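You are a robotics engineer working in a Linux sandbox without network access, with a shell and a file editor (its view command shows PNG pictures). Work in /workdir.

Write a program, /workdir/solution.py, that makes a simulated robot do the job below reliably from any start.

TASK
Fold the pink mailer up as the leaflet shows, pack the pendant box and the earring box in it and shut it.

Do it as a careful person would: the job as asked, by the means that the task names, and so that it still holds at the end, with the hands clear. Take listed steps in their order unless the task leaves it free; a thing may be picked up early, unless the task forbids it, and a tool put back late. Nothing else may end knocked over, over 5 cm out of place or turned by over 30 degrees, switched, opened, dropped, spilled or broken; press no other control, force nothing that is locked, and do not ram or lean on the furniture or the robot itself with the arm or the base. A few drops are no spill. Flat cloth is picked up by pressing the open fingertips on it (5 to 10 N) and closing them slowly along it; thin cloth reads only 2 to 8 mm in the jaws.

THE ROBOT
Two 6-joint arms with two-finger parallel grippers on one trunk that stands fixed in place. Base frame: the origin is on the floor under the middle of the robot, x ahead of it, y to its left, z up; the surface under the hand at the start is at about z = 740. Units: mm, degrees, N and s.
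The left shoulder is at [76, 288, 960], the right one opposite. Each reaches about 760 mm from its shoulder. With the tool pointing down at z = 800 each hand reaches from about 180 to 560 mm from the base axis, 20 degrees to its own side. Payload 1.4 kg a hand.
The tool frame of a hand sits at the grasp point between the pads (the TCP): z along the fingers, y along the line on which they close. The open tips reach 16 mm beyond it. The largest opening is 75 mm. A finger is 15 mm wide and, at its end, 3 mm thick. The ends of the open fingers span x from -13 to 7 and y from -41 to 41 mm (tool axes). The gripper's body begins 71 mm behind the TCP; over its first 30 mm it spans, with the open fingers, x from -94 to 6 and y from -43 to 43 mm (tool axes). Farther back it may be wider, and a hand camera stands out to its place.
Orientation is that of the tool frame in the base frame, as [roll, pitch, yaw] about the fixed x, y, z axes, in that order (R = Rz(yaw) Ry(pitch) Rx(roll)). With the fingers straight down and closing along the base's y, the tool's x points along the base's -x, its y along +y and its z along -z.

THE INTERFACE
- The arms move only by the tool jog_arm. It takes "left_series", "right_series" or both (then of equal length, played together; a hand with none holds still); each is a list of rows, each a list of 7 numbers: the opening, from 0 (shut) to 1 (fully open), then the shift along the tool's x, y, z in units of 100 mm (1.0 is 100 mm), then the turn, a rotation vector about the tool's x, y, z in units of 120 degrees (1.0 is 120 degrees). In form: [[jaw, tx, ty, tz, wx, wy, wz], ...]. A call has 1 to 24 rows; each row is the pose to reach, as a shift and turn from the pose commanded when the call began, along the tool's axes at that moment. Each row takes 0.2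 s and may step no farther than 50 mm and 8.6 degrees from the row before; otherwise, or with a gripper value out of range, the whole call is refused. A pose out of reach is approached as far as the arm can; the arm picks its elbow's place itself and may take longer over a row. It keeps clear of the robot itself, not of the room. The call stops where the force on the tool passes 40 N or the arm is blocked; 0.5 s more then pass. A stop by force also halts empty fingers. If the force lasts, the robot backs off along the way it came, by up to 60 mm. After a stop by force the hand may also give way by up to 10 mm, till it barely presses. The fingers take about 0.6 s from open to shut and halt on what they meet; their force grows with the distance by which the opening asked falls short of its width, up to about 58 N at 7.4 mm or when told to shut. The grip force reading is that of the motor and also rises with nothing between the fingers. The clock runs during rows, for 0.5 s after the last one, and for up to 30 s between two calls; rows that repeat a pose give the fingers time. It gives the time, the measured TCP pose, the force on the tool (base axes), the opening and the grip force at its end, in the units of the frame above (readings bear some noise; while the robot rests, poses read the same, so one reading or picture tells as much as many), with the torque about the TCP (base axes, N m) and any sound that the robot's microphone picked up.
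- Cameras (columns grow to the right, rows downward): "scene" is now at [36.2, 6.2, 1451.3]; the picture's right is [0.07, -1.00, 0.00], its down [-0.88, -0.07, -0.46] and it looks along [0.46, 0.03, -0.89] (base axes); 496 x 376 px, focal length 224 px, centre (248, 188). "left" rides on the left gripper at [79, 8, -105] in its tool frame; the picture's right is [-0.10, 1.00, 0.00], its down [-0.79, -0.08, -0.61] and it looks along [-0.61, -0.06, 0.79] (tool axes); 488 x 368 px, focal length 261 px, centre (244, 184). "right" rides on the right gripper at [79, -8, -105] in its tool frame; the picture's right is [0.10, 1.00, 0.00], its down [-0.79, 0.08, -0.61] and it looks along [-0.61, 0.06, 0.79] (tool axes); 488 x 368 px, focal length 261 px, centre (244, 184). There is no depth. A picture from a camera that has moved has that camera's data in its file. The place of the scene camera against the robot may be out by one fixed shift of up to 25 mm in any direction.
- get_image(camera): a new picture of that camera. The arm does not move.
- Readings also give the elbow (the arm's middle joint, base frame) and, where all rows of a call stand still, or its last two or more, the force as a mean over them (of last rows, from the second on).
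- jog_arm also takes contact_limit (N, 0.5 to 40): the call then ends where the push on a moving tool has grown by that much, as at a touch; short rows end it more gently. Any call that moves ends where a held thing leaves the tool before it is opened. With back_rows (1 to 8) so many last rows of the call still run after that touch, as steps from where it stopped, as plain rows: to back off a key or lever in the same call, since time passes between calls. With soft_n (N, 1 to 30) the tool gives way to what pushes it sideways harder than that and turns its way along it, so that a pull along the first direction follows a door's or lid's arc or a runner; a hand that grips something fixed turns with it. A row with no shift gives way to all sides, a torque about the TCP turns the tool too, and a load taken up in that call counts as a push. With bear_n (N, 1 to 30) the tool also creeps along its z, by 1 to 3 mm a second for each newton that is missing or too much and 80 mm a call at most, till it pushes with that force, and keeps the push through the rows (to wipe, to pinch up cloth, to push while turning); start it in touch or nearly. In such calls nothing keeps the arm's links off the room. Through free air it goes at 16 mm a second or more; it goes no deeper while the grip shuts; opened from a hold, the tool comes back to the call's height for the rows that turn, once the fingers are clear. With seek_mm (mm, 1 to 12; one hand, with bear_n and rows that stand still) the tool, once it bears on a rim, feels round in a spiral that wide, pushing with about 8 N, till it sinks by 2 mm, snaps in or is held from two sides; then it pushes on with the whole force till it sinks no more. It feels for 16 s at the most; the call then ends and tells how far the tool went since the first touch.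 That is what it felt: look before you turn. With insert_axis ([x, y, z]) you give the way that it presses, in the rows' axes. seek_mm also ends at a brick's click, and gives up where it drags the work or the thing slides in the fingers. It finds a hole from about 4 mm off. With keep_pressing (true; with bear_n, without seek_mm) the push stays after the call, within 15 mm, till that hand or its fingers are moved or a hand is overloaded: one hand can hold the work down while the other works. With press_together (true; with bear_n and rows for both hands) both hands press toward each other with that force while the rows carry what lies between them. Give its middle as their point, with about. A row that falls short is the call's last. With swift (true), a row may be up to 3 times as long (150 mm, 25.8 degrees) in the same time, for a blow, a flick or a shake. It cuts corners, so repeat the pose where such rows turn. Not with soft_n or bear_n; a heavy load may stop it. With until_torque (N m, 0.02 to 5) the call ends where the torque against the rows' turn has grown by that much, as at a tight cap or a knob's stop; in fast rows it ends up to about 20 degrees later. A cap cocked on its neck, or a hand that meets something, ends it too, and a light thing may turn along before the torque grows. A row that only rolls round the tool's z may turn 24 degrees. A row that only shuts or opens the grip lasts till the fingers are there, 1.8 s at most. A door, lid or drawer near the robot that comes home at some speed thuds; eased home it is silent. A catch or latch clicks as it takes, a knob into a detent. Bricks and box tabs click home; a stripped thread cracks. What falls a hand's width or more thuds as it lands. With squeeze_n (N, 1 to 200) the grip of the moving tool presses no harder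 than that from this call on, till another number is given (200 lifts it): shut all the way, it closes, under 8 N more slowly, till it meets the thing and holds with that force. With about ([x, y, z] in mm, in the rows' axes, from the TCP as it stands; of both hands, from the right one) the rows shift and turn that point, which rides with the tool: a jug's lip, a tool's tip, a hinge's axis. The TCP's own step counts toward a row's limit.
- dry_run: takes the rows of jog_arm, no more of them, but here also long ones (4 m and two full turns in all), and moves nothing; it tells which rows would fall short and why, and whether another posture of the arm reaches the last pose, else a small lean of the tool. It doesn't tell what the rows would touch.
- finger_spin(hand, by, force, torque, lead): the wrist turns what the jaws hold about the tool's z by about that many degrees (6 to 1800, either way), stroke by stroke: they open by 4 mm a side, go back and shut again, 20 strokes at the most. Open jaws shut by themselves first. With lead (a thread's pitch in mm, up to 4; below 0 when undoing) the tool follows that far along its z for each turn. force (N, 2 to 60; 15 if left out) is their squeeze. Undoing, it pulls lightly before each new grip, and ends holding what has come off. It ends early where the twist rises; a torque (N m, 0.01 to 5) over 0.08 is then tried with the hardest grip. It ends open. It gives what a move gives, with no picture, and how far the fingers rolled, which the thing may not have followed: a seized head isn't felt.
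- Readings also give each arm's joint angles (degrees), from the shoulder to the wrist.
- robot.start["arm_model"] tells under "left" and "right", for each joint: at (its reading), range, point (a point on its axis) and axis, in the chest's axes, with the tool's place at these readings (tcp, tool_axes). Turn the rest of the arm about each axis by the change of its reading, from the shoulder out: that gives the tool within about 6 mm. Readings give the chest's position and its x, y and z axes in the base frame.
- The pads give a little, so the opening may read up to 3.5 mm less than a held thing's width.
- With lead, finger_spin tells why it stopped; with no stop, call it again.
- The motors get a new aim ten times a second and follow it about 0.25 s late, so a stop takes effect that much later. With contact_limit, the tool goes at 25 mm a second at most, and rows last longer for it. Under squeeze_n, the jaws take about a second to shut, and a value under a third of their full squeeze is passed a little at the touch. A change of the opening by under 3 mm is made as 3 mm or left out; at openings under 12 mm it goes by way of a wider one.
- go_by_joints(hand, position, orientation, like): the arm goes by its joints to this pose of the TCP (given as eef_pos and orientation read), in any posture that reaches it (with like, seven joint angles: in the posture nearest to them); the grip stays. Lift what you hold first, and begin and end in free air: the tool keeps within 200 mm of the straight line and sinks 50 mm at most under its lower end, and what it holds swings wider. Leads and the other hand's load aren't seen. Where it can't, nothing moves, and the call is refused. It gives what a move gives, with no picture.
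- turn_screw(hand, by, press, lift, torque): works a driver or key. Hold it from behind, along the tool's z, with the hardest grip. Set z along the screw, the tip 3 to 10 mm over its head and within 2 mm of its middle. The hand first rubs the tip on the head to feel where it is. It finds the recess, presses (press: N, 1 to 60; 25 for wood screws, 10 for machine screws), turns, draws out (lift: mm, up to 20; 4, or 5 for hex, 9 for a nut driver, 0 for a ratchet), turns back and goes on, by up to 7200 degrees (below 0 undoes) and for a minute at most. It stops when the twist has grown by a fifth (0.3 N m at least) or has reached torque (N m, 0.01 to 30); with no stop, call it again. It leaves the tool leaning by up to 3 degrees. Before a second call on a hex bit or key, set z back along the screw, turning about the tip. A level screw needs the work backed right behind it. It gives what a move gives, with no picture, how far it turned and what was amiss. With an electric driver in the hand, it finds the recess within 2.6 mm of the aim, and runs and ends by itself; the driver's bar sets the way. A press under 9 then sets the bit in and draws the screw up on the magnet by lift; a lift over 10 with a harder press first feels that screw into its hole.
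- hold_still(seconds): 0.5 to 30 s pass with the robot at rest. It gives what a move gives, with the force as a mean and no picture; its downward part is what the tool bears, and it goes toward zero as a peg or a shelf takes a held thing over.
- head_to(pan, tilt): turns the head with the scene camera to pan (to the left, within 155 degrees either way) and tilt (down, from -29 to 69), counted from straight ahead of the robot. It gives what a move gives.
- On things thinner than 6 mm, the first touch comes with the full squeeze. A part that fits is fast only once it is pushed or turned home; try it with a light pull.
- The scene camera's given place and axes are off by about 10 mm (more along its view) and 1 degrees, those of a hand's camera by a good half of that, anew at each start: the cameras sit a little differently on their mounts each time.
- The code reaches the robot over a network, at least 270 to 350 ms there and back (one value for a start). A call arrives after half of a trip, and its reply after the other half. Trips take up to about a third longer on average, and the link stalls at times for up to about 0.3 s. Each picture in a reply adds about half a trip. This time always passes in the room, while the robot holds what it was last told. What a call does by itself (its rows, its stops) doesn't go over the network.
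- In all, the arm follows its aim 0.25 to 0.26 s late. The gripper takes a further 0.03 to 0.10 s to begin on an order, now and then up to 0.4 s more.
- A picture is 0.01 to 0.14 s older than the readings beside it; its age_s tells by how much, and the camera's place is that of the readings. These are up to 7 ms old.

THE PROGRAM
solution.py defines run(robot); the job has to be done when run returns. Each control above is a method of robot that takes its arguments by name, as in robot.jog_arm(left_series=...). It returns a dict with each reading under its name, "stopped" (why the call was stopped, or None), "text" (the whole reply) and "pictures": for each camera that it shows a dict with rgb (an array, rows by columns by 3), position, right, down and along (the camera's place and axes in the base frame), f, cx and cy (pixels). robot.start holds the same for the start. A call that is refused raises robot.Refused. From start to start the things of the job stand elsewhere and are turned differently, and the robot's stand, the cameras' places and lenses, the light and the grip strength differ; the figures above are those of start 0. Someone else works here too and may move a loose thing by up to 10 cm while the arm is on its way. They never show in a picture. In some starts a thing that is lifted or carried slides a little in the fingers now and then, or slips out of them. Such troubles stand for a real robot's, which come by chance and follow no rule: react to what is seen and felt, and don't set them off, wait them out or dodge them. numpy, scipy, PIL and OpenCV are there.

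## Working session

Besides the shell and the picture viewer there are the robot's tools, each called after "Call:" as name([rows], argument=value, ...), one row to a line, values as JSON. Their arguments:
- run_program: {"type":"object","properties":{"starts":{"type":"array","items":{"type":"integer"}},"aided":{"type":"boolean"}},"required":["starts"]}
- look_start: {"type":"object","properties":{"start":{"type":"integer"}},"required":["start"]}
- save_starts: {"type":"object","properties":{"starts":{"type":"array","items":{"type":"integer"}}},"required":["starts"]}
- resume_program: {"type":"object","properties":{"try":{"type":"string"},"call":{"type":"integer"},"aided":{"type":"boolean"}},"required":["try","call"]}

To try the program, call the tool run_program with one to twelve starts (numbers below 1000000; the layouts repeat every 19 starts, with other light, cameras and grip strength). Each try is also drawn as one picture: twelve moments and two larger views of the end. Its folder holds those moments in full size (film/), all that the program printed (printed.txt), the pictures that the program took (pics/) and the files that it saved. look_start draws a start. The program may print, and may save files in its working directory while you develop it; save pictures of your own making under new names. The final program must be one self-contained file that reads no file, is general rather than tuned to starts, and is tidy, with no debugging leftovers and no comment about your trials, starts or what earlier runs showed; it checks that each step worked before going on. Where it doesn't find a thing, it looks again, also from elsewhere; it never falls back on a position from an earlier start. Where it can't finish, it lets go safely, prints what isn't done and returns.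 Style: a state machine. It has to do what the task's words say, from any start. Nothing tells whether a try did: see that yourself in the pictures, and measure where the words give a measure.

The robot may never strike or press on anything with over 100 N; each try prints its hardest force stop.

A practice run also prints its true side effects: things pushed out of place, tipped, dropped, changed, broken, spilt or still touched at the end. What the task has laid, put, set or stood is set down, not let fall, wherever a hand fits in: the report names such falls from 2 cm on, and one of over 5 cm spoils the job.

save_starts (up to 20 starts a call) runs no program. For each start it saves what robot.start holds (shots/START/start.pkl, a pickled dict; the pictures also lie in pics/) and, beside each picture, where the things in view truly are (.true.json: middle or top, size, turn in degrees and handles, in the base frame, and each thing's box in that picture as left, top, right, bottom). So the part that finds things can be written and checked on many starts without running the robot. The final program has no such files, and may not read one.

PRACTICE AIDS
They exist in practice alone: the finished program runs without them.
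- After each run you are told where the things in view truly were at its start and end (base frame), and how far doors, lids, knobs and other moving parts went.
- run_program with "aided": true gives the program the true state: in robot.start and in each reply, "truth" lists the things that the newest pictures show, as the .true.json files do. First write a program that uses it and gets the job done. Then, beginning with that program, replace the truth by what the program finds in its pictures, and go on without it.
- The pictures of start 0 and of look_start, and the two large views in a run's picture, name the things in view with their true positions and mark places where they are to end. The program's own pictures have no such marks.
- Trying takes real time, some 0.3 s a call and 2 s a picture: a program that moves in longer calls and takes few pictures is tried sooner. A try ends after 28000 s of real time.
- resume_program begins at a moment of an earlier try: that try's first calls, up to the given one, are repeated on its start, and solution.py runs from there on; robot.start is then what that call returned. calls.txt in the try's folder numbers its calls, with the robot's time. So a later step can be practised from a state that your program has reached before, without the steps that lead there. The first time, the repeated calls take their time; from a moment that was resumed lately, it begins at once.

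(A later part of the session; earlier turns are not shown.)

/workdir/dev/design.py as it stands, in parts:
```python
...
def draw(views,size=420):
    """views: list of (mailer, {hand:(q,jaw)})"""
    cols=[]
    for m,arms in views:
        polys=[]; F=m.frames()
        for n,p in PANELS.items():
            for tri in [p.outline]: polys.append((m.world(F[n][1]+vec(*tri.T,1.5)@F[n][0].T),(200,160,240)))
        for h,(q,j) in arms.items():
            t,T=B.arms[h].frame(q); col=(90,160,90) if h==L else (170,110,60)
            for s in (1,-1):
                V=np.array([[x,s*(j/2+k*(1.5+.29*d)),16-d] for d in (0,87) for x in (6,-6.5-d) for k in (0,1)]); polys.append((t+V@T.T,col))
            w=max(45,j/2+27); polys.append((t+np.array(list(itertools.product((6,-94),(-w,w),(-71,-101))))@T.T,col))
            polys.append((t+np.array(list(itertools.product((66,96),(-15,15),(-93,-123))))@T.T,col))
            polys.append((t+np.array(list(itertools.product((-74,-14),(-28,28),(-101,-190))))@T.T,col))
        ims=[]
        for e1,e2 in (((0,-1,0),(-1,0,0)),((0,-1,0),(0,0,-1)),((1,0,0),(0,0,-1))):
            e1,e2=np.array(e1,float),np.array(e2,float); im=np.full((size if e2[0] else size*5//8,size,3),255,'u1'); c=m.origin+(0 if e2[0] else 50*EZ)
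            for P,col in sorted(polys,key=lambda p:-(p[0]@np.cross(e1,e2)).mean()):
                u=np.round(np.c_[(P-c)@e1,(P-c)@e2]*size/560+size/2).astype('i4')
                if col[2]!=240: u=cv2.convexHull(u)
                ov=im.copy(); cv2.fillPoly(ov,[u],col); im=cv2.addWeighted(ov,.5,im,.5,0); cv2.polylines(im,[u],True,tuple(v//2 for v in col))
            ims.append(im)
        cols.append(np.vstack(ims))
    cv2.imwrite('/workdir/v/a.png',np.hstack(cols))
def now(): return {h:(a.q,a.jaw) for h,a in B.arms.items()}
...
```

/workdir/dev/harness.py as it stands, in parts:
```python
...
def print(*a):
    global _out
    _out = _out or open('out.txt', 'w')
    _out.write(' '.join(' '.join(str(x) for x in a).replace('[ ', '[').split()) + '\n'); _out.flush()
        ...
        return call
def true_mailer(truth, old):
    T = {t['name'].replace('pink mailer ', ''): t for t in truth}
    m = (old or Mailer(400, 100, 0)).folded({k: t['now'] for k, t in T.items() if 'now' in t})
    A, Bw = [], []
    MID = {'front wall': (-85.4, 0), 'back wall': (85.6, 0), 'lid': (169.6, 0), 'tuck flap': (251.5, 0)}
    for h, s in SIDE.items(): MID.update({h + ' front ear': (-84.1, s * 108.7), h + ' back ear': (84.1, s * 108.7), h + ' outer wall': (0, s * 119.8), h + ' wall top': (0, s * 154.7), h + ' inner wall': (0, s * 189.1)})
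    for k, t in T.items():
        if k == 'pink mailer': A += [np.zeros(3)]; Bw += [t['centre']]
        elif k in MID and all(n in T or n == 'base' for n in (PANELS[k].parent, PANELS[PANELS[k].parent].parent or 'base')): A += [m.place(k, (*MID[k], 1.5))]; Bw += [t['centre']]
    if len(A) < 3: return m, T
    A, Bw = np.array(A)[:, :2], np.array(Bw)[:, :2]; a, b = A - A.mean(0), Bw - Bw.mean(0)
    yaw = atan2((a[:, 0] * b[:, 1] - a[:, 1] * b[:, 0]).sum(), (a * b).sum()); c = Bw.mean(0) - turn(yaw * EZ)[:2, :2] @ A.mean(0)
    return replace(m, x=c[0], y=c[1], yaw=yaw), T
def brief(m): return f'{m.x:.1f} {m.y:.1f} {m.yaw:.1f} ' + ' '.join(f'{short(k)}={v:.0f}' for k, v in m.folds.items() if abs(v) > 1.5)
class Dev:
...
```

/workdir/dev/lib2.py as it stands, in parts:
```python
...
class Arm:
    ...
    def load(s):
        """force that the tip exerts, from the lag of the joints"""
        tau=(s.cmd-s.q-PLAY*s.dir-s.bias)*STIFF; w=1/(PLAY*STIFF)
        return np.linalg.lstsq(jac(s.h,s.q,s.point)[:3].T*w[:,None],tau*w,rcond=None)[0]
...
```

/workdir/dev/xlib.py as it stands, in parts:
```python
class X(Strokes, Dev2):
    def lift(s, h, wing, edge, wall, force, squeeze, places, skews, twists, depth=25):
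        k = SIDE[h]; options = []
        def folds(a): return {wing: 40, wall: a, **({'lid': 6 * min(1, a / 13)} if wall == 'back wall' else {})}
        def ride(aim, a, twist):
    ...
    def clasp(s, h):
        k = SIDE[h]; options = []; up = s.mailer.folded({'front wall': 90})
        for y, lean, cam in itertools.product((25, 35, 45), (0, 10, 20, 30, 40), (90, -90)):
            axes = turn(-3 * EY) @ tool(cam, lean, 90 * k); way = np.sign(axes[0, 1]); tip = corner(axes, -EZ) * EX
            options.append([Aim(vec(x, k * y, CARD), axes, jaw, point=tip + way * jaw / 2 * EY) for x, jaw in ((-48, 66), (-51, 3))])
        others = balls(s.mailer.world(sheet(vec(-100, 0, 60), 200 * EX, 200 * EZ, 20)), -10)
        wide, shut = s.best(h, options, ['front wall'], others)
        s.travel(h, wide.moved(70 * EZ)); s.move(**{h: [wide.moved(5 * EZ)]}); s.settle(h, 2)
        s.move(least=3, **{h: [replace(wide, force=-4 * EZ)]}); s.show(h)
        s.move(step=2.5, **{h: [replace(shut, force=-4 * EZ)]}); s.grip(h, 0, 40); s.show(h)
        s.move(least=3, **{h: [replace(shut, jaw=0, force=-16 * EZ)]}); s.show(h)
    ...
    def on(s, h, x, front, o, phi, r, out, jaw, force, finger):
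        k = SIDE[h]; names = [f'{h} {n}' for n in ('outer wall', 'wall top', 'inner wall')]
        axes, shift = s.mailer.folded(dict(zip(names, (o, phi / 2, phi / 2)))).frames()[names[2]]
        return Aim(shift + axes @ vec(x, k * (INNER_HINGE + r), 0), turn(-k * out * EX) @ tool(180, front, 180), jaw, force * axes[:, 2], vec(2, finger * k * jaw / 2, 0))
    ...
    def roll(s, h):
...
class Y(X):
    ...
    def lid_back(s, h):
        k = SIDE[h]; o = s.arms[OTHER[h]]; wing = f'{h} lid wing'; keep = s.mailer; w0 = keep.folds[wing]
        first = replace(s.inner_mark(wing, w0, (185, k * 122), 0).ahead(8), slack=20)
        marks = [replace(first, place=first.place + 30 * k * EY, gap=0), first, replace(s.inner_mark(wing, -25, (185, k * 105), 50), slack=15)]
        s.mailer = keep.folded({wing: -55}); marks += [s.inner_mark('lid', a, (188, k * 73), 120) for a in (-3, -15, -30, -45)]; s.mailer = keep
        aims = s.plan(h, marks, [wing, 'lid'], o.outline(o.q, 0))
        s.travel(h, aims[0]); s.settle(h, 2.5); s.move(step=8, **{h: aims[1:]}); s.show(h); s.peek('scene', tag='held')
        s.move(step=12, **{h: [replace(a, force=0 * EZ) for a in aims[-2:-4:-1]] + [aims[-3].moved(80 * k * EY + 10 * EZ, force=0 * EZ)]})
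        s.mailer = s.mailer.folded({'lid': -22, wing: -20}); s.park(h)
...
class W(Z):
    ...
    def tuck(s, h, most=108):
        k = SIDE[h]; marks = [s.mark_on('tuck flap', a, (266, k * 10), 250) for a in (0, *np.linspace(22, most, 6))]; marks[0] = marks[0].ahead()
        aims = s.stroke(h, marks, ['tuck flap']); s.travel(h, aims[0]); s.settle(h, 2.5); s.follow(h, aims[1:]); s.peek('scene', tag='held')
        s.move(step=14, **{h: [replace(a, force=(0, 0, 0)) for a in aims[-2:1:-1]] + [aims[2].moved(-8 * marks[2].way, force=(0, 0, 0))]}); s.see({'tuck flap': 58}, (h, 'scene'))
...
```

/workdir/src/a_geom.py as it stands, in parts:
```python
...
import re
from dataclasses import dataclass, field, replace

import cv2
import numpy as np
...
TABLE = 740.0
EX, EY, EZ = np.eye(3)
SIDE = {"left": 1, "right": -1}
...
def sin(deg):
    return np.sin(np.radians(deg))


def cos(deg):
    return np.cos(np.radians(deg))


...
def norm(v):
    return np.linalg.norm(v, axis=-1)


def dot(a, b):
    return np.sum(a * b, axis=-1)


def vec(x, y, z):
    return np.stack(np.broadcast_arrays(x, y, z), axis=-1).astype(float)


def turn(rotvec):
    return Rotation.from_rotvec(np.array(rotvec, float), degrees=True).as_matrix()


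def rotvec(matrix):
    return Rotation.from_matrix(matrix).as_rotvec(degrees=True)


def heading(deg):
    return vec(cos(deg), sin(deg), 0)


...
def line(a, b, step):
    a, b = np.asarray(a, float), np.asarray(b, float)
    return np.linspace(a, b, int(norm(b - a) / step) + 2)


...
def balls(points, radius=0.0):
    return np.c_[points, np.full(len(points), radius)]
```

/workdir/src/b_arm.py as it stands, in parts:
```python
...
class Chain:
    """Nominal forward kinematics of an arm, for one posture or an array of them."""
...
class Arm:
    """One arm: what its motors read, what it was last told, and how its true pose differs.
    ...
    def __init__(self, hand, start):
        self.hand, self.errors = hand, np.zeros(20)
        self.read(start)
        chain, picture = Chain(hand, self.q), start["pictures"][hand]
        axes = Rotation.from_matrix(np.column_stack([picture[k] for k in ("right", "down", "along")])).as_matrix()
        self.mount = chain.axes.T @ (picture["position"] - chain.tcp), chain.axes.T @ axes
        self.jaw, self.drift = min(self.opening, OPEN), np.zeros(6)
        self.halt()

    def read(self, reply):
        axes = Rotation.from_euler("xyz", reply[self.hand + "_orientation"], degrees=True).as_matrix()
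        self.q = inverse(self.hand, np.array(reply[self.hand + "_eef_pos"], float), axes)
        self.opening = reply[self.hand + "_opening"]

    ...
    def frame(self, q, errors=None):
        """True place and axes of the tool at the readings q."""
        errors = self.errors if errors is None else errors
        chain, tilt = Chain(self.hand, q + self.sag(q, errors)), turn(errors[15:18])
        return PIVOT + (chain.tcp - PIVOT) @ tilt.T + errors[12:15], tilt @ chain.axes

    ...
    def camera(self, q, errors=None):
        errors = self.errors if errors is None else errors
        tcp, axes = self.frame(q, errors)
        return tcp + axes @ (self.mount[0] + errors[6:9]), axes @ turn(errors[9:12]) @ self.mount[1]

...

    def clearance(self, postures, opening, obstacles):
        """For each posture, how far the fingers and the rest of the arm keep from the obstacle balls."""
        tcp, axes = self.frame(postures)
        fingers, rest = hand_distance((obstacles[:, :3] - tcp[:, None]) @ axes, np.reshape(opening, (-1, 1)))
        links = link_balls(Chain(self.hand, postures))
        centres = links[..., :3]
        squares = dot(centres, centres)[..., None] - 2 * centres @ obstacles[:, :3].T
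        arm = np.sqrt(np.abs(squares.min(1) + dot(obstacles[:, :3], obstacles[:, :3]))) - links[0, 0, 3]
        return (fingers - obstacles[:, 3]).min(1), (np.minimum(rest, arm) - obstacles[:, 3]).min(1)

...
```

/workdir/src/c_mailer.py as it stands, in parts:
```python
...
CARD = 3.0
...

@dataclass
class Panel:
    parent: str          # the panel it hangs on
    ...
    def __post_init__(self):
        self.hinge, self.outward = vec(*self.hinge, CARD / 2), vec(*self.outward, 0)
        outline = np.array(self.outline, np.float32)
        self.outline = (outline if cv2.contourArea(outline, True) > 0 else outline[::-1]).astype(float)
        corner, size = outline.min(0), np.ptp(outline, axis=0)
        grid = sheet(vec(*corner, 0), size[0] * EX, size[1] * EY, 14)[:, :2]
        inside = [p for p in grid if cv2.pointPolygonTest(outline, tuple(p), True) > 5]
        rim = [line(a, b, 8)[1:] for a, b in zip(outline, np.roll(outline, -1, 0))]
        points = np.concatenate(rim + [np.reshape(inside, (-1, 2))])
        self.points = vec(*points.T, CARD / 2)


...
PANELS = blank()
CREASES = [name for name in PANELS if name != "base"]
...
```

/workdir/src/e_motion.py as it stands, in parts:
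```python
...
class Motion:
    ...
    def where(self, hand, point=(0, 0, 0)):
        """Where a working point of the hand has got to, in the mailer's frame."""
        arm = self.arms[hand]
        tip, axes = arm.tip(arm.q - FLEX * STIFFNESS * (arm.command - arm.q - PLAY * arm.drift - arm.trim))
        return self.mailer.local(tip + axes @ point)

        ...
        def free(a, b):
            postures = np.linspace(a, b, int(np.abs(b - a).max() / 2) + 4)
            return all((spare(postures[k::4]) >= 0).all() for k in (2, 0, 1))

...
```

```bash
cd /workdir; mkdir -p old && cp -r src old/src_v1 && cp dev/xlib.py dev/harness.py old/
cat > src/d_sight.py <<'E'
# ---------------------------------------------------------------- pictures

WOOD = np.array([.19, 0, -.30])    # log of the table's red and blue against its green, in neutral light
NAMES = list(PANELS)
MAP_CORNER = np.array([-120, -225])


def panel_map():
    """A raster of the flat blank, a cell a millimetre, that holds each panel's number."""
    cells = np.full((450, 405), -1, np.int16)
    for k, panel in enumerate(PANELS.values()):
        cv2.fillPoly(cells, [np.round((panel.outline - MAP_CORNER) * 8).astype(np.int32)], k, shift=3)
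    return cells


def rim_samples():
    """Points along every panel's rim: panel number, place, outward normal, and whether the card is cut there."""
    samples = []
    for k, (name, panel) in enumerate(PANELS.items()):
        hinges = [p for n, p in PANELS.items() if p.parent == name or n == name != "base"]
        for a, b in zip(vec(*panel.outline.T, 0), np.roll(vec(*panel.outline.T, 0), -1, 0)):
            ends, normal = line(a, b, 4), np.cross(b - a, EZ) / norm(b - a)
            samples += [(k, p, normal, all(abs((p - h.hinge) @ h.outward) > .1 for h in hinges))
                        for p in (ends[1:] + ends[:-1]) / 2]
    return map(np.array, zip(*samples))


def riders(name):
    """The panels that move when a crease folds."""
    return [name] + [rider for child in PANELS if PANELS[child].parent == name for rider in riders(child)]


PANEL_MAP = panel_map()
RIM_PANEL, RIM_POINT, RIM_NORMAL, RIM_CUT = rim_samples()
RIDES = {name: np.isin(NAMES, riders(name)) for name in PANELS}


def hits(poses, eye, targets):
    """For each panel and target, the share of the way from the eye at which the line of sight meets it (or inf)."""
    axes, shifts = poses
    start, ways = np.einsum("pi,pij->pj", eye - shifts, axes)[:, None], (targets - eye) @ axes
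    share = (CARD / 2 - start[..., 2]) / np.where(ways[..., 2] == 0, 1e-9, ways[..., 2])
    cell = np.clip(start[..., :2] + share[..., None] * ways[..., :2] - MAP_CORNER + .5, 0, [404, 449]).astype(int)
    met = (PANEL_MAP[cell[..., 1], cell[..., 0]] == np.arange(len(axes))[:, None]) & (share > 0)
    return np.where(met, share, np.inf)


def disc(size):
    return cv2.getStructuringElement(cv2.MORPH_ELLIPSE, (size, size))


class Camera:
    """A pinhole camera, and the parts of the robot that block its sight."""

    def __init__(self, picture, place, axes, blockers=()):
        self.size, self.focal = np.array(picture["rgb"].shape[1::-1]), picture["f"]
        self.centre = np.array([picture["cx"], picture["cy"]]) - .5
        self.place, self.axes = place, axes
        self.blocked = np.zeros(self.size[::-1], np.uint8)
        for part in blockers:
            pixels, depth = self.project(part[:, :3])
            radius = self.focal * part[:, 3] / np.maximum(depth, 1) + 2
            ring = pixels[:, None] + radius[:, None, None] * heading(np.arange(0, 360, 45))[:, :2]
            if (depth > 25).sum() > 1:
                cv2.fillConvexPoly(self.blocked, cv2.convexHull(ring[depth > 25].reshape(-1, 2).astype(np.int32)), 1)

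    def project(self, points):
        local = (points - self.place) @ self.axes
        return self.centre + self.focal * local[..., :2] / np.maximum(local[..., 2:], 1), local[..., 2]

    def sample(self, image, pixels, outside=0):
        pixels = np.float32(pixels)
        flat = pixels.reshape(-1, 1, 2) if pixels.ndim < 3 else pixels
        if not pixels.size:
            return np.zeros(pixels.shape[:-1])
        return cv2.remap(image, flat, None, cv2.INTER_LINEAR, borderValue=outside).reshape(pixels.shape[:-1])

    def edges(self, mailer, panels=RIDES["base"]):
        """The rim points that the camera should see, on the face of each panel that is turned to it."""
        poses, chosen = mailer.poses(), np.flatnonzero(panels[RIM_PANEL])
        axes, shifts = (values[RIM_PANEL[chosen]] for values in poses)
        points = shifts + np.einsum("nij,nj->ni", axes, RIM_POINT[chosen])
        facing = dot(self.place - points, axes[..., 2]) > CARD / 2
        points = points + CARD * facing[:, None] * axes[..., 2]
        outward = np.einsum("nij,nj->ni", axes, RIM_NORMAL[chosen])
        pixels, depth = self.project(points)
        along = self.project(points + np.cross(outward, axes[..., 2]))[0] - pixels
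        across = along[:, ::-1] * [1, -1] / (norm(along)[:, None] + 1e-9)
        breadth = dot(self.project(points + outward)[0] - pixels, across)
        e = Edges(RIM_PANEL[chosen], RIM_CUT[chosen], points, pixels, across * np.sign(breadth)[:, None],
                  depth / self.focal, 4 * norm(along) * depth / self.focal)
        e = e[(depth > 30) & (self.sample(self.blocked, pixels, 1) == 0) & (e.length > .8)]
        beyond = e.points + (e.normals @ self.axes[:, :2].T) * np.maximum(3.5, 1.5 * e.scale)[:, None]
        own, reach = np.arange(len(NAMES))[:, None] == e.panel, norm(e.points - self.place)
        cover, backing = (reach * (np.where(own, np.inf, hits(poses, self.place, p)).min(0) - 1) for p in (e.points, beyond))
        e.free = np.isinf(backing)
        return e[(cover > -2.5) & (e.free | e.cut & (backing > 8))]


@dataclass
class Edges:
    panel: np.ndarray
    cut: np.ndarray
    points: np.ndarray
    pixels: np.ndarray
    normals: np.ndarray      # in the picture, away from the panel
    scale: np.ndarray        # mm per pixel
    length: np.ndarray       # mm across the line of sight that a point stands for
    free: np.ndarray = None  # no other card lies behind it

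    def __getitem__(self, chosen):
        return Edges(*(None if values is None else values[chosen] for values in vars(self).values()))


class View(Camera):
    """A picture sorted by colour. `doubt` is how far its camera may be from its place, in mm and degrees."""

    def __init__(self, picture, place, axes, blockers, doubt, cast):
        super().__init__(picture, place, axes, blockers)
        self.doubt = np.repeat(doubt, 3)
        raw = picture["rgb"].astype(np.float32)
        soft = cv2.GaussianBlur(raw, (0, 0), .9)
        tint = np.log((soft + 2) / (soft[..., 1:2] + 2))
        wood = (np.abs(tint - WOOD - cast).max(2) < .16) & (soft[..., 0] > 70)
        self.cast = np.median(tint[wood], axis=0) - WOOD if wood.mean() > .1 else cast
        raw, soft = (np.float32(image * np.exp(-self.cast)) for image in (raw, soft))
        red, _, blue = np.log((soft + 6) / (soft[..., 1:2] + 6)).transpose(2, 0, 1)
        self.bright, self.yellow = soft.max(2), red - blue
        self.purple = (blue > red + .1) & (red > .2) & (self.bright > 30)
        self.card = (red + blue > .17) & (red > .17) & (blue > -.22) & ~self.purple & (self.bright > 22)
        self.wood = (self.yellow > .3) & (blue < -.15) & ~self.card & (self.bright > 30)
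        self.pale = (self.bright > 65) & ~(self.card | self.wood | self.purple)
        black = cv2.morphologyEx(np.uint8(~(self.card | self.wood | self.pale)), cv2.MORPH_OPEN, disc(7))
        self.blocked |= cv2.dilate(black, disc(5))
        self.evidence = np.float32(1.0 * self.card - (self.wood | self.pale)) * (1 - self.blocked)
        self.pink, self.shade = raw @ np.float32([1, -2, 1]), np.log(raw.mean(2) + 15)

    def responses(self, e, offsets):
        """How much the picture looks like the card's edge at these offsets (pixels) across each rim point."""
        strips = e.pixels[:, None] + e.normals[:, None] * offsets[:, None]
        sides = np.roll(e.normals, 1, 1)[:, None] * [1.2, -1.2]
        pink, shade = (sum(self.sample(image, strips + k * sides) for k in (-1, 0, 1)) / 3
                       for image in (self.pink, self.shade))
        fall, step = (-2 * gaussian_filter1d(values, 1.8, axis=1, order=1) for values in (pink, shade))
        inside = self.sample(self.evidence, strips - 2 * e.normals[:, None]) > 0
        outside = self.sample(self.evidence, strips + 2.5 * e.normals[:, None]) < .5
        clear = self.sample(self.blocked, strips + 1.5 * e.normals[:, None], 1) == 0
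        fall = fall / (np.maximum(pink.max(1, keepdims=True), 0) + 25)
        return clear * np.where(e.free[:, None], 5 * fall * (inside & outside), np.hypot(4 * fall, 9 * step))

    def offsets(self, e, reach):
        """For each rim point, how far off (pixels) the picture's edge lies, and whether one lies within `reach` mm."""
        within = np.clip(reach / e.scale, 1.6, 45)[:, None]
        steps = np.arange(-np.ceil(within.max()) - 2, np.ceil(within.max()) + 2.1, .5)
        strength = self.responses(e, steps)
        before, peak, after = strength[:, :-2], strength[:, 1:-1], strength[:, 2:]
        merit = np.minimum(peak, .7 + .3 * peak) * (1 - .6 * np.abs(steps[1:-1]) / within)
        merit *= (peak > .35) & (peak >= before) & (peak > after) & (np.abs(steps[1:-1]) <= within)
        best = np.arange(len(merit)), merit.argmax(1)
        bend = np.minimum(before[best] - 2 * peak[best] + after[best], -1e-6)
        return steps[1:-1][best[1]] + .25 * np.clip((before[best] - after[best]) / bend, -1, 1), merit[best] > 0

    def silhouette(self, mailer):
        mask, (axes, shifts) = np.zeros(self.size[::-1], np.uint8), mailer.poses()
        for k, panel in enumerate(PANELS.values()):
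            pixels, depth = self.project(shifts[k] + panel.rim @ axes[k].T)
            if (depth > 15).sum() > 2:
                cv2.fillPoly(mask, [np.int32(4 * pixels[depth > 15])], 1, shift=2)
        return mask

    def scale_at(self, point):
        return norm(point - self.place) / self.focal

    def merit(self, mailer, name):
        """How well the picture bears out this state of a crease, in mm of matching edge."""
        e = self.edges(mailer, RIDES[name])
        found = np.minimum(self.responses(e, np.arange(-4, 4.1, .5))[:, 5:-5].max(1), 1) if len(e.panel) else 0
        area = cv2.sumElems(self.evidence * self.silhouette(mailer))[0] * self.scale_at(mailer.origin) ** 2
        return np.sum((found - .45) * e.length) + area / 12

    def misfit(self, mailer):
        """The share of the mailer's picture that the model gets wrong, and that picture's area in mm²."""
        mask, scale = self.silhouette(mailer), self.scale_at(mailer.origin)
        rim = disc(int(3 / scale) * 2 + 3)
        wrong = (cv2.erode(mask, rim) > 0) & (self.evidence < 0) & self.wood
        _, blobs = cv2.connectedComponents(np.uint8(self.evidence > 0))
        missed = np.isin(blobs, np.unique(blobs[mask > 0])) & (blobs > 0) & (cv2.dilate(mask, rim) == 0)
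        seen = np.sum((mask > 0) & (self.evidence != 0)) + missed.sum()
        return (wrong.sum() + missed.sum()) / (seen + 1), seen * scale ** 2

    def search(self, cues, x, y, yaw):
        """The best of the poses on a grid for cues of (points on the thing, image that scores them)."""
        places, best = vec(*np.meshgrid(x, y), TABLE).reshape(-1, 1, 3), (-np.inf,)
        for angle in yaw:
            score = sum(self.sample(image, self.project(places + points @ turn(angle * EZ).T)[0]).mean(1)
                        for points, image in cues)
            best = max(best, (score.max(), *places[score.argmax(), 0, :2], angle))
        return best


# ---------------------------------------------------------------- fitting the mailer to pictures

def spread(centre, reach, step):
    return centre + np.linspace(-reach, reach, 2 * int(np.ceil(reach / step)) + 1)


def sweep(mailer, views, name, low, high):
    """The mailer with one crease at the angle that the views bear out best. A wall's top rolls with its inner wall."""
    creases = [name] + [PANELS[name].parent] * name.endswith("inner wall")
    pace = np.clip(170 / norm(mailer.outline(riders(name))[:, :3] - mailer.hinge(name)[0]).max(), 1.5, 3) / len(creases)

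    def merit(angle):
        trial = mailer.folded(dict.fromkeys(creases, angle))
        return sum(view.merit(trial, creases[-1]) for view in views) - .15 * abs(angle - mailer.folds[name])

    return mailer.folded(dict.fromkeys(creases, max(np.arange(low, high + pace, pace), key=merit)))


def refine(mailer, views, doubt, reaches=(6, 4, 2.5, 2)):
    """Fits the mailer's pose, its folds and the cameras' poses to the edges in the views.

    `doubt` tells how far "place", "yaw" and each crease may be off. Gives the mailer and the covariance of the fit.
    """
    sigma = np.r_[[doubt.get(key, 1e-3) for key in ("place", "place", "yaw", *CREASES)], *(view.doubt for view in views)]
    change, count = np.zeros(len(sigma)), 3 + len(CREASES)
    moved = np.array([RIDES[name] for name in ["base"] * 3 + CREASES]).T
    for reach in reaches:
        hinges = [(mailer.origin, EZ)] + [mailer.hinge(name) for name in CREASES]
        twists = np.r_[np.eye(6)[:2], [np.radians(np.r_[np.cross(point, axis), axis]) for point, axis in hinges]]
        rows, misses, noise = [np.zeros((0, len(sigma)))], [[]], [[]]
        for k, view in enumerate(views):
            e = view.edges(mailer)
            if len(e.panel):
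                offsets, found = view.offsets(e, reach)
                e = e[found]
                slant = dot(e.normals, e.pixels - view.centre) / view.focal
                pull = np.c_[e.normals, -slant] @ view.axes.T
                row = np.zeros((len(pull), len(sigma)))
                row[:, :count] = np.c_[pull, np.cross(e.points, pull)] @ twists.T * moved[e.panel]
                row[:, count + 6 * k:][:, :6] = -np.c_[pull, np.radians(np.cross(e.points - view.place, pull))]
                rows.append(row)
                misses.append(offsets[found] * e.scale)
                noise.append(np.hypot(.5 * e.scale, np.where(e.free, .5, 1.5)))
        rows, misses, noise = map(np.concatenate, (rows, misses, noise))
        step, slack = np.zeros(len(sigma)), np.hypot(noise, reach / 5)
        for loose in (4, 2, 1, 1, 1):
            weights = 1 / (1 + ((misses - rows @ step) / (loose * slack)) ** 2) / (2.5 * slack) ** 2
            covariance = np.linalg.inv(rows.T * weights @ rows + np.diag(sigma ** -2.0))
            step = covariance @ (rows.T * weights @ misses - change / sigma ** 2)
        change += step
        mailer = Mailer(*(step[:3] + [mailer.x, mailer.y, mailer.yaw]),
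                        {name: mailer.folds[name] + fold for name, fold in zip(CREASES, step[3:])})
        for view, twist in zip(views, step[count:].reshape(-1, 6)):
            view.place, view.axes = view.place + twist[:3], turn(twist[3:]) @ view.axes
    return mailer, covariance


E
python3 - <<'E'
s=open('src/c_mailer.py').read()
s=s.replace("""        rim = [line(a, b, 8)[1:] for a, b in zip(outline, np.roll(outline, -1, 0))]
        points = np.concatenate(rim + [np.reshape(inside, (-1, 2))])
        self.points = vec(*points.T, CARD / 2)
""","""        rim = np.concatenate([line(a, b, 8)[1:] for a, b in zip(outline, np.roll(outline, -1, 0))])
        self.rim = vec(*rim.T, CARD / 2)
        self.points = np.r_[self.rim, vec(*np.reshape(inside, (-1, 2)).T, CARD / 2)]
""")
i=s.index("@dataclass\nclass Mailer")
s=s[:i]+'''@dataclass(frozen=True)
class Mailer:
    """Where the mailer stands, and how far each of its creases is folded."""
    x: float
    y: float
    yaw: float
    folds: dict = field(default_factory=lambda: dict.fromkeys(CREASES, 0.0))

    @property
    def origin(self):
        return vec(self.x, self.y, TABLE)

    @cached_property
    def axes(self):
        return turn(self.yaw * EZ)

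    def world(self, points):
        return self.origin + np.asarray(points, float) @ self.axes.T

    def local(self, points):
        return (points - self.origin) @ self.axes

    def folded(self, folds):
        return replace(self, folds={**self.folds, **folds})

    @cached_property
    def frames(self):
        """For each panel, the turn and shift that take it from the flat blank to the mailer's frame."""
        frames = {"base": (np.eye(3), np.zeros(3))}
        turns = turn([self.folds[name] * PANELS[name].axis for name in CREASES])
        for name, fold in zip(CREASES, turns):
            panel = PANELS[name]
            axes, shift = frames[panel.parent]
            frames[name] = axes @ fold, shift + axes @ (panel.hinge - fold @ panel.hinge)
        return frames

    def poses(self):
        """The turns and shifts that take all panels from the flat blank into the world."""
        axes, shifts = zip(*self.frames.values())
        return self.axes @ np.array(axes), self.world(shifts)

    def place(self, name, point):
        """Where a point of the flat blank, riding on that panel, is in the mailer's frame."""
        axes, shift = self.frames[name]
        return shift + np.asarray(point, float) @ axes.T

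    def hinge(self, name):
        """A point of a crease and its axis, in the world."""
        return self.world(self.place(name, PANELS[name].hinge)), self.axes @ self.frames[name][0] @ PANELS[name].axis

    def outline(self, names=PANELS):
        return balls(self.world(np.concatenate([self.place(name, PANELS[name].points) for name in names])), CARD / 2)


'''
s=s.replace("        outline = np.array(self.outline, np.float32)\n","        self.axis, outline = np.cross(self.outward, EZ), np.array(self.outline, np.float32)\n")
open('src/c_mailer.py','w').write(s)
s=open('src/a_geom.py').read()
s=s.replace("from dataclasses import dataclass, field, replace\n","from dataclasses import dataclass, field, replace\nfrom functools import cached_property\n")
open('src/a_geom.py','w').write(s)
s=open('src/b_arm.py').read()
s=s.replace('''    def clearance(self, postures''','''    def blockers(self, q, opening):
        """Sets of balls whose hulls cover the arm in a picture: the fingers, the hand's body, its camera, the links."""
        (tcp, axes), chain, parts = self.frame(q), Chain(self.hand, q), []
        for s in (1, -1):
            parts.append([(x, s * (opening / 2 + y), 16 - depth, 2) for depth in (0, 87) for x in (7, -7 - depth)
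                          for y in (0, 2 + .3 * depth)])
        parts += [[(x, y, z, 3) for x in (6, -94) for y in (-62, 62) for z in (-71, -101)],
                  [(-14, 0, -108, 8), (60, 0, -108, 8)], [(70, 0, -108, 27), (85, 0, -108, 27)]]
        parts = [np.c_[tcp + np.array(part)[:, :3] @ axes.T, np.array(part)[:, 3]] for part in parts]
        joints = [tcp + axes @ [-44, 0, -115], chain.wrist, chain.knuckle, chain.elbow, chain.shoulder]
        return parts + [balls(line(a, b, 50), r) for a, b, r in zip(joints, joints[1:], (38, 45, 50, 60))]

    def clearance(self, postures''')
open('src/b_arm.py','w').write(s)
E
cat > dev/vt.py <<'E'
"""vision test helpers on logs"""
import glob,pickle,json,sys,time
exec(''.join(open(f).read() for f in sorted(glob.glob('/workdir/src/[a-d]_*.py'))))
np.set_printoptions(precision=1,suppress=True,linewidth=200)
def short(n): return ''.join(w[0] for w in n.replace('lid wing', 'wing').replace('lid','Lid').split())
def brief(m): return f'{m.x:.1f} {m.y:.1f} {m.yaw:.1f} ' + ' '.join(f'{short(k)}={v:.0f}' for k, v in m.folds.items() if abs(v) > 1.5)
src=open('/workdir/old/harness.py').read(); exec(src[src.index('def true_mailer'):src.index('def brief')])
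def pose_of(p): return np.array(p['position'],float),Rotation.from_matrix(np.column_stack([p[k] for k in ('right','down','along')])).as_matrix()
def decode(p):
    p=dict(p)
    if p['rgb'].ndim<3: p['rgb']=cv2.imdecode(p['rgb'],1)
    return p
def draw(v,m,rgb,zoom=1,reach=3):
    im=cv2.resize(rgb[...,::-1],None,fx=zoom,fy=zoom,interpolation=cv2.INTER_CUBIC); b=cv2.resize(v.blocked,None,fx=zoom,fy=zoom,interpolation=0)>0
    im[b]=im[b]*.7+[50,30,0]; e=v.edges(m)
    if len(e.panel):
        o,f=v.offsets(e,reach)
        for u,fr,ok in zip(e.pixels,e.free,f): cv2.circle(im,tuple(np.round((u+.5)*zoom-.5).astype(int)),1,((0,255,0) if fr else (255,255,0)) if ok else (0,0,255),-1)
    return im
def montage(ims,path='/workdir/v/a.png',c=3,size=(488,368)):
    ims=[cv2.resize(i,size,interpolation=cv2.INTER_AREA) for i in ims]
    while len(ims)%c: ims.append(0*ims[0])
    cv2.imwrite(path,np.vstack([np.hstack(ims[i:i+c]) for i in range(0,len(ims),c)]))
E
cat > dev/t4.py <<'E'
exec(open('/workdir/dev/vt.py').read())
st=pickle.load(open('shots/4/start.pkl','rb')); arms={h:Arm(h,st) for h in SIDE}
p=st['pictures']['scene']; v=View(p,*pose_of(p),[],(20,1),np.zeros(3)); m=Mailer(424,-25,-15)
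t=time.time(); print(v.search([(m.local(m.outline()[::6,:3]),cv2.GaussianBlur(v.evidence,(0,0),1.5))],spread(400,200,10),spread(100,250,10),spread(0,48,6)),time.time()-t)
c0,R0=v.place,v.axes; _,C=refine(m,[v],{},(40,25,15,10,6,4,4)); print(v.place-c0,rotvec(v.axes@R0.T),np.sqrt(np.diag(C))[-6:],v.misfit(m)); SC=v.place,v.axes
def view(e):
    n,c,p,A,T,est=e; p=decode(p)
    for h in SIDE: arms[h].errors=A[h][2]
    bl=[b for h in SIDE for b in arms[h].blockers(*A[h][:2])[:3 if h==c else None]]
    return View(p,*(SC if c=='scene' else arms[c].camera(A[c][0])),bl,(1.5,.1) if c=='scene' else (1.2,.3),np.zeros(3)),p['rgb']
ims=[]
for r,ns in ((54,(177,179,188,198,200)),(57,(234,235,259)),(58,(280,305,306,307))):
    l=pickle.load(open(glob.glob(f'runs/{r:03d}_*')[0]+'/log.pkl','rb'))
    for e in l:
        if e[0] in ns:
            near=sum([x[4] for x in l if abs(x[0]-e[0])<=2],[]); m,_=true_mailer(near,Mailer(*e[5])); v,rgb=view(e); t=time.time()
            m1,C=refine(m,[v],dict(place=3,yaw=1.5,**dict.fromkeys(CREASES,3)))
            print(r,e[0],e[1],'d',np.array([m1.x-m.x,m1.y-m.y,m1.yaw-m.yaw]),{short(k):round(m1.folds[k]-m.folds[k],1) for k in CREASES if abs(m1.folds[k]-m.folds[k])>1.5},'misfit %.3f %d'%v.misfit(m1),'t %.2f'%(time.time()-t))
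            ims.append(draw(v,m1,rgb))
montage(ims,c=4)
E
python3 dev/t4.py
```

```text
(np.float32(0.853206), np.float64(430.0), np.float64(10.0), np.float64(-12.0)) 0.3370828628540039
[ 18.2 -18.5 -20.2] [-1.   0.5 -0.8] [3.1 5.5 3.3 0.4 0.3 0.2] (np.float64(0.00011032656663724625), np.float64(96002.79517173723))
54 177 scene d [ 1.4 -0.2 -0.9] {} misfit 0.000 44491 t 0.02
54 179 right d [ 3.8 -0.2 -0.3] {} misfit 0.001 53849 t 0.03
54 188 right d [0.8 1.7 0.1] {} misfit 0.000 67380 t 0.02
54 198 right d [ 1.1  0.7 -0.1] {} misfit 0.336 55272 t 0.02
54 200 right d [ 2.8  1.5 -0.2] {} misfit 0.000 56023 t 0.02
57 234 scene d [ 1.3 -0.7 -0.5] {} misfit 0.001 42355 t 0.02
57 235 left d [ 0.4  2.5 -0.3] {'bw': np.float64(1.5), 'tf': np.float64(1.6)} misfit 0.002 94175 t 0.03
57 259 left d [ 0.6  0.5 -0.3] {'lbe': np.float64(1.8)} misfit 0.000 39098 t 0.02
58 280 left d [ 1.6 -1.1 -0.7] {'bw': np.float64(-1.5), 'L': np.float64(1.6), 'lbe': np.float64(1.5), 'row': np.float64(-1.9)} misfit 0.000 61875 t 0.02
58 305 scene d [ 1.3  0.2 -0.2] {'L': np.float64(2.3), 'low': np.float64(-1.9)} misfit 0.002 59847 t 0.03
58 306 left d [-0.2  0.7 -0.3] {} misfit 0.000 53817 t 0.02
58 307 right d [0. 0. 0.] {} misfit 0.000 0 t 0.01
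```

View /workdir/v/a.png

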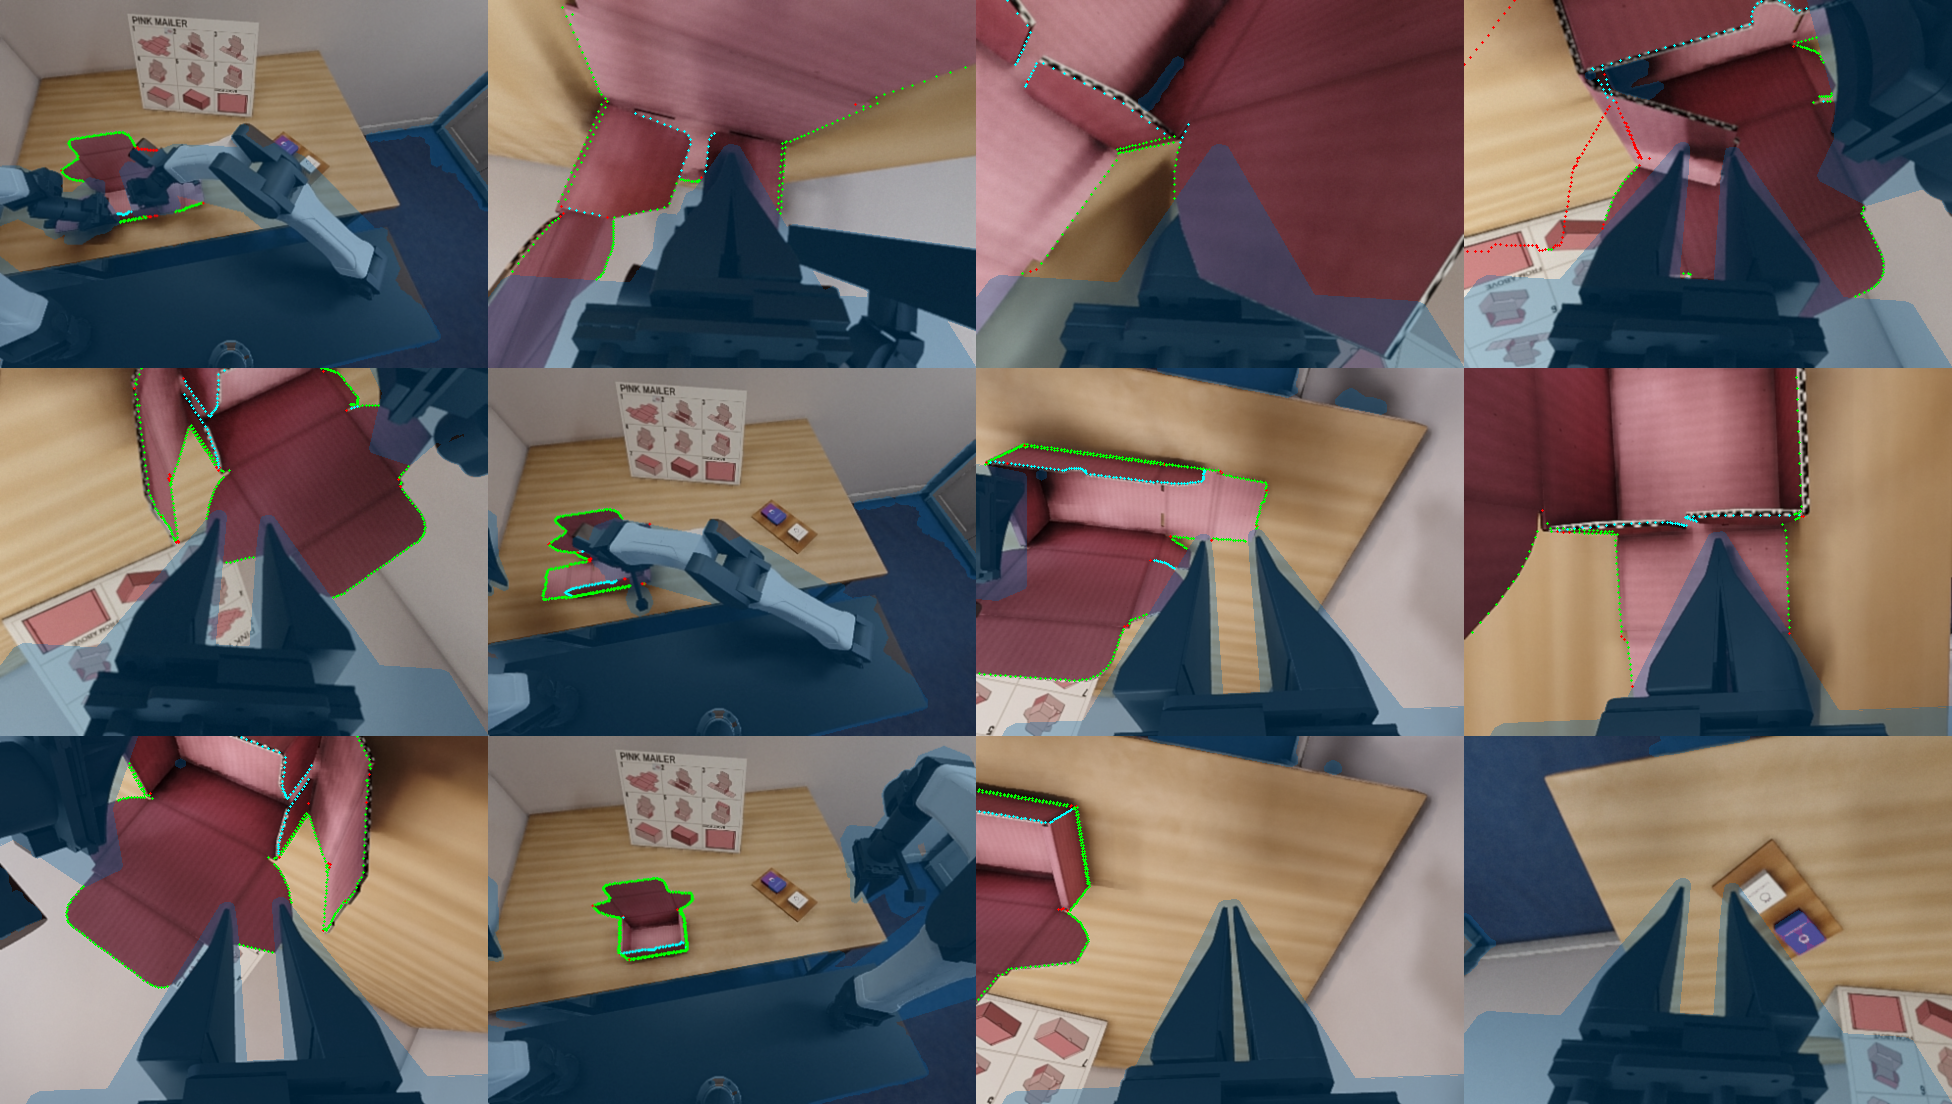

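```bash
cd /workdir; cat > dev/t5.py <<'E'
s=open('/workdir/dev/t4.py').read(); exec(s[:s.index('ims=[]')])
RANGE={'back wall':(0,130),'front wall':(0,110),'lid':(-35,95),'tuck flap':(-10,130),'ear':(-50,110),'wing':(-50,120),'outer wall':(0,95),'inner wall':(0,95)}
res=[]; ims=[]; rng=np.random.default_rng(0); t0=time.time()
for r in (27,29,35,38,53,54,57,58,75):
    l=pickle.load(open(glob.glob(f'runs/{r:03d}_*')[0]+'/log.pkl','rb')); m=Mailer(*l[0][5])
    for i,e in enumerate(l):
        grp=[x for x in l if abs(x[0]-e[0])<=2 and all(np.allclose(x[3][h][0],e[3][h][0],atol=.05) for h in SIDE)]
        if r<50: m=Mailer(*e[5])
        m,T=true_mailer(sum([x[4] or [] for x in grp],[]),m); v,rgb=view(e)
        if r<50: m=replace(m,x=m.x)
        m1,C=refine(m,[v],dict(place=3,yaw=1.5,**dict.fromkeys(CREASES,4))); mis,area=v.misfit(m1)
        if mis>.02: continue
        for k,name in enumerate(CREASES):
            R=[x for n,x in RANGE.items() if name.endswith(n)]
            if not R or name not in T or 'now' not in T[name]: continue
            ed=v.edges(m1,np.array(NAMES)==name); L=ed.length[ed.cut].sum(); sd=np.sqrt(C[3+k,3+k])
            if L<20 or rng.random()<.5: continue
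            a=sweep(m1.folded({name:m.folds[name]+rng.normal()*30}),[v],name,*R[0]); err=a.folds[name]-m.folds[name]
            res.append((e[1]=='scene',L,sd,err,m1.folds[name]-m.folds[name]))
            if abs(err)>9 and sd<2.5:
                print(r,e[0],e[1],short(name),'true %.0f got %.0f L %.0f sd %.1f'%(m.folds[name],a.folds[name],L,sd)); im=draw(v,a,rgb); cv2.putText(im,f'{r} {e[0]} {short(name)}',(4,18),0,.6,(0,255,255),2); ims.append(im)
res=np.array(res); print(len(res),time.time()-t0)
for sc in (0,1):
  for a,b in ((0,1),(1,1.5),(1.5,2),(2,2.5),(2.5,3),(3,5)):
    k=(res[:,0]==sc)&(res[:,2]>=a)&(res[:,2]<b)
    if k.any(): print(sc,a,b,k.sum(),'bad',(np.abs(res[k,3])>9).sum(),'rms %.1f'%np.sqrt(np.mean(res[k,4]**2)))
montage(ims[:12],c=4)
E
python3 dev/t5.py
```

```text
(np.float32(0.853206), np.float64(430.0), np.float64(10.0), np.float64(-12.0)) 0.34025001525878906
[ 18.2 -18.5 -20.2] [-1.   0.5 -0.8] [3.1 5.5 3.3 0.4 0.3 0.2] (np.float64(0.00011032656663724625), np.float64(96002.79517173723))
38 123 scene fw true 91 got 68 L 167 sd 1.1
38 145 scene fw true 93 got 69 L 68 sd 1.7
38 157 scene fw true 92 got 70 L 76 sd 1.4
38 176 scene fw true 92 got 69 L 47 sd 1.8
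54 177 scene fw true 89 got 69 L 63 sd 1.5
54 187 scene rfe true 90 got 100 L 68 sd 2.1
57 248 left lbe true 167 got 109 L 43 sd 2.4
57 256 left lfe true 171 got 97 L 33 sd 2.1
75 408 right rw true 135 got 121 L 63 sd 1.7
75 426 scene tf true 57 got 66 L 191 sd 1.5
75 426 scene rw true 98 got 108 L 95 sd 1.6
75 480 scene fw true 89 got 69 L 74 sd 2.1
75 483 scene fw true 89 got 68 L 147 sd 1.4
402 57.50835967063904
0 0 1 36 bad 0 rms 1.0
0 1 1.5 60 bad 0 rms 1.3
0 1.5 2 42 bad 1 rms 1.5
0 2 2.5 23 bad 2 rms 1.0
0 2.5 3 24 bad 6 rms 0.9
0 3 5 51 bad 13 rms 0.8
1 0 1 10 bad 0 rms 2.4
1 1 1.5 18 bad 4 rms 1.6
1 1.5 2 30 bad 4 rms 1.8
1 2 2.5 41 bad 2 rms 1.5
1 2.5 3 25 bad 3 rms 0.9
1 3 5 42 bad 10 rms 0.9
```

```bash
cd /workdir; python3 - <<'E'
import cv2,numpy as np
a=cv2.imread('shots/4/pics/000_scene.png')[0:130,110:280]; b=cv2.imread('shots/6/pics/000_scene.png')[0:130,90:260];c=cv2.imread('shots/13/pics/000_scene.png')[0:130,155:325]
cv2.imwrite('v/a.png',cv2.resize(np.hstack([a,b,c]),None,fx=3.6,fy=3.6,interpolation=cv2.INTER_CUBIC))
E
```

```text
(no output)
```

View /workdir/v/a.png

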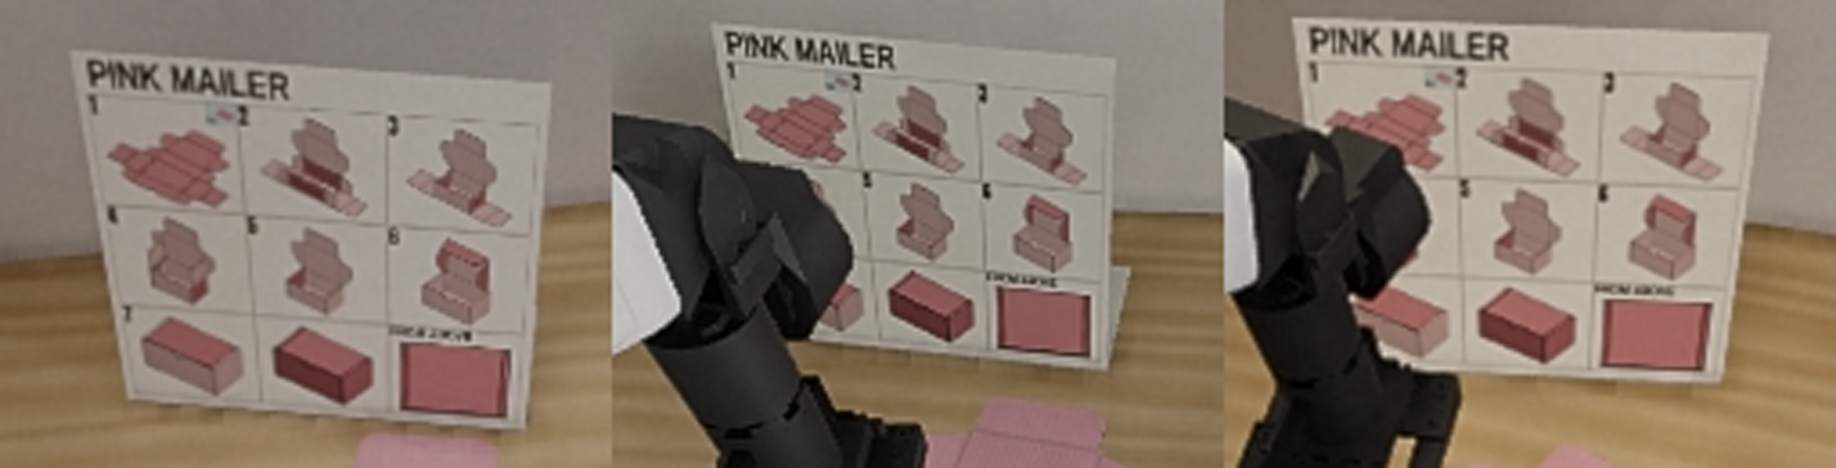

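```bash
cd /workdir; cat > dev/t6.py <<'E'
exec(open('/workdir/dev/vt.py').read())
for n,off,x0,px in ((4,110,0,[(128,399),(525,429),(550,84),(71,51)]),(6,90,612,[None,(1107,369),(1116,58),(711,24)]),(13,155,1224,[None,(1720,383),(1769,33),(1293,17)])):
    st=pickle.load(open(f'shots/{n}/start.pkl','rb')); arms={h:Arm(h,st) for h in SIDE}
    T=json.load(open(f'shots/{n}/pics/000_scene.true.json'))['things']; m,TT=true_mailer(T,None)
    p=st['pictures']['scene']; v=View(p,*pose_of(p),[b for a in arms.values() for b in a.blockers(a.q,75)],(20,1),np.zeros(3))
    refine(m,[v],{},(40,25,15,10,6,4,4))
    def f(x):
        M=Mailer(*x[:3]); w,h,l=x[3:]; P=M.world([[0,w/2,0],[0,-w/2,0],[h*sin(l),-w/2,h*cos(l)],[h*sin(l),w/2,h*cos(l)]]); U=v.project(P)[0]
        return np.concatenate([u-[(q[0]-x0)/3.6+off-.5,q[1]/3.6-.5] for u,q in zip(U,px) if q])
    r=least_squares(f,[700,0,0,450,300,20]); print(n,r.x,r.fun,[k for k in TT if 'eaf' in k or 'card' in k])
E
python3 dev/t6.py; cat shots/*/pics/000_*.true.json | grep -o '"name": "[a-z ]*"' | grep -v mailer | sort | uniq -c; python3 - <<'E'
import json
for t in json.load(open('/workdir/shots/4/pics/000_scene.true.json'))['things']:
    if 'mailer' not in t['name']: print(t)
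E
```

```text
4 [747.3   9.8 -15.2 424.6 302.2  30.5] [ 0.  -0.  -0.1  0.   0.1 -0.1 -0.   0.1] []
6 [857.5 315.8  -6.2 428.8 304.1  31. ] [ 0. -0.  0. -0.  0. -0.] []
13 [702.9 178.9   9.9 419.3 305.2  28.5] [ 0. -0.  0. -0.  0.  0.] []
     57 "name": "earring box"
     21 "name": "order board"
     57 "name": "pendant box"
{'name': 'pendant box', 'centre': [517.0, -282.0, 757.0], 'size': [52.0, 76.0, 18.0], 'yaw': -56.0, 'tilt': 0, 'foot_top_z': [748.0, 766.0], 'box': [277, 138, 304, 162]}
{'name': 'earring box', 'centre': [430.0, -341.0, 757.0], 'size': [48.0, 48.0, 18.0], 'yaw': -56.0, 'tilt': 0, 'foot_top_z': [748.0, 766.0], 'box': [304, 159, 325, 178]}
{'name': 'order board', 'centre': [476.0, -310.0, 744.0], 'size': [110.0, 210.0, 8.0], 'yaw': -56.0, 'tilt': 0, 'foot_top_z': [740.0, 748.0], 'box': [268, 134, 335, 191]}
```

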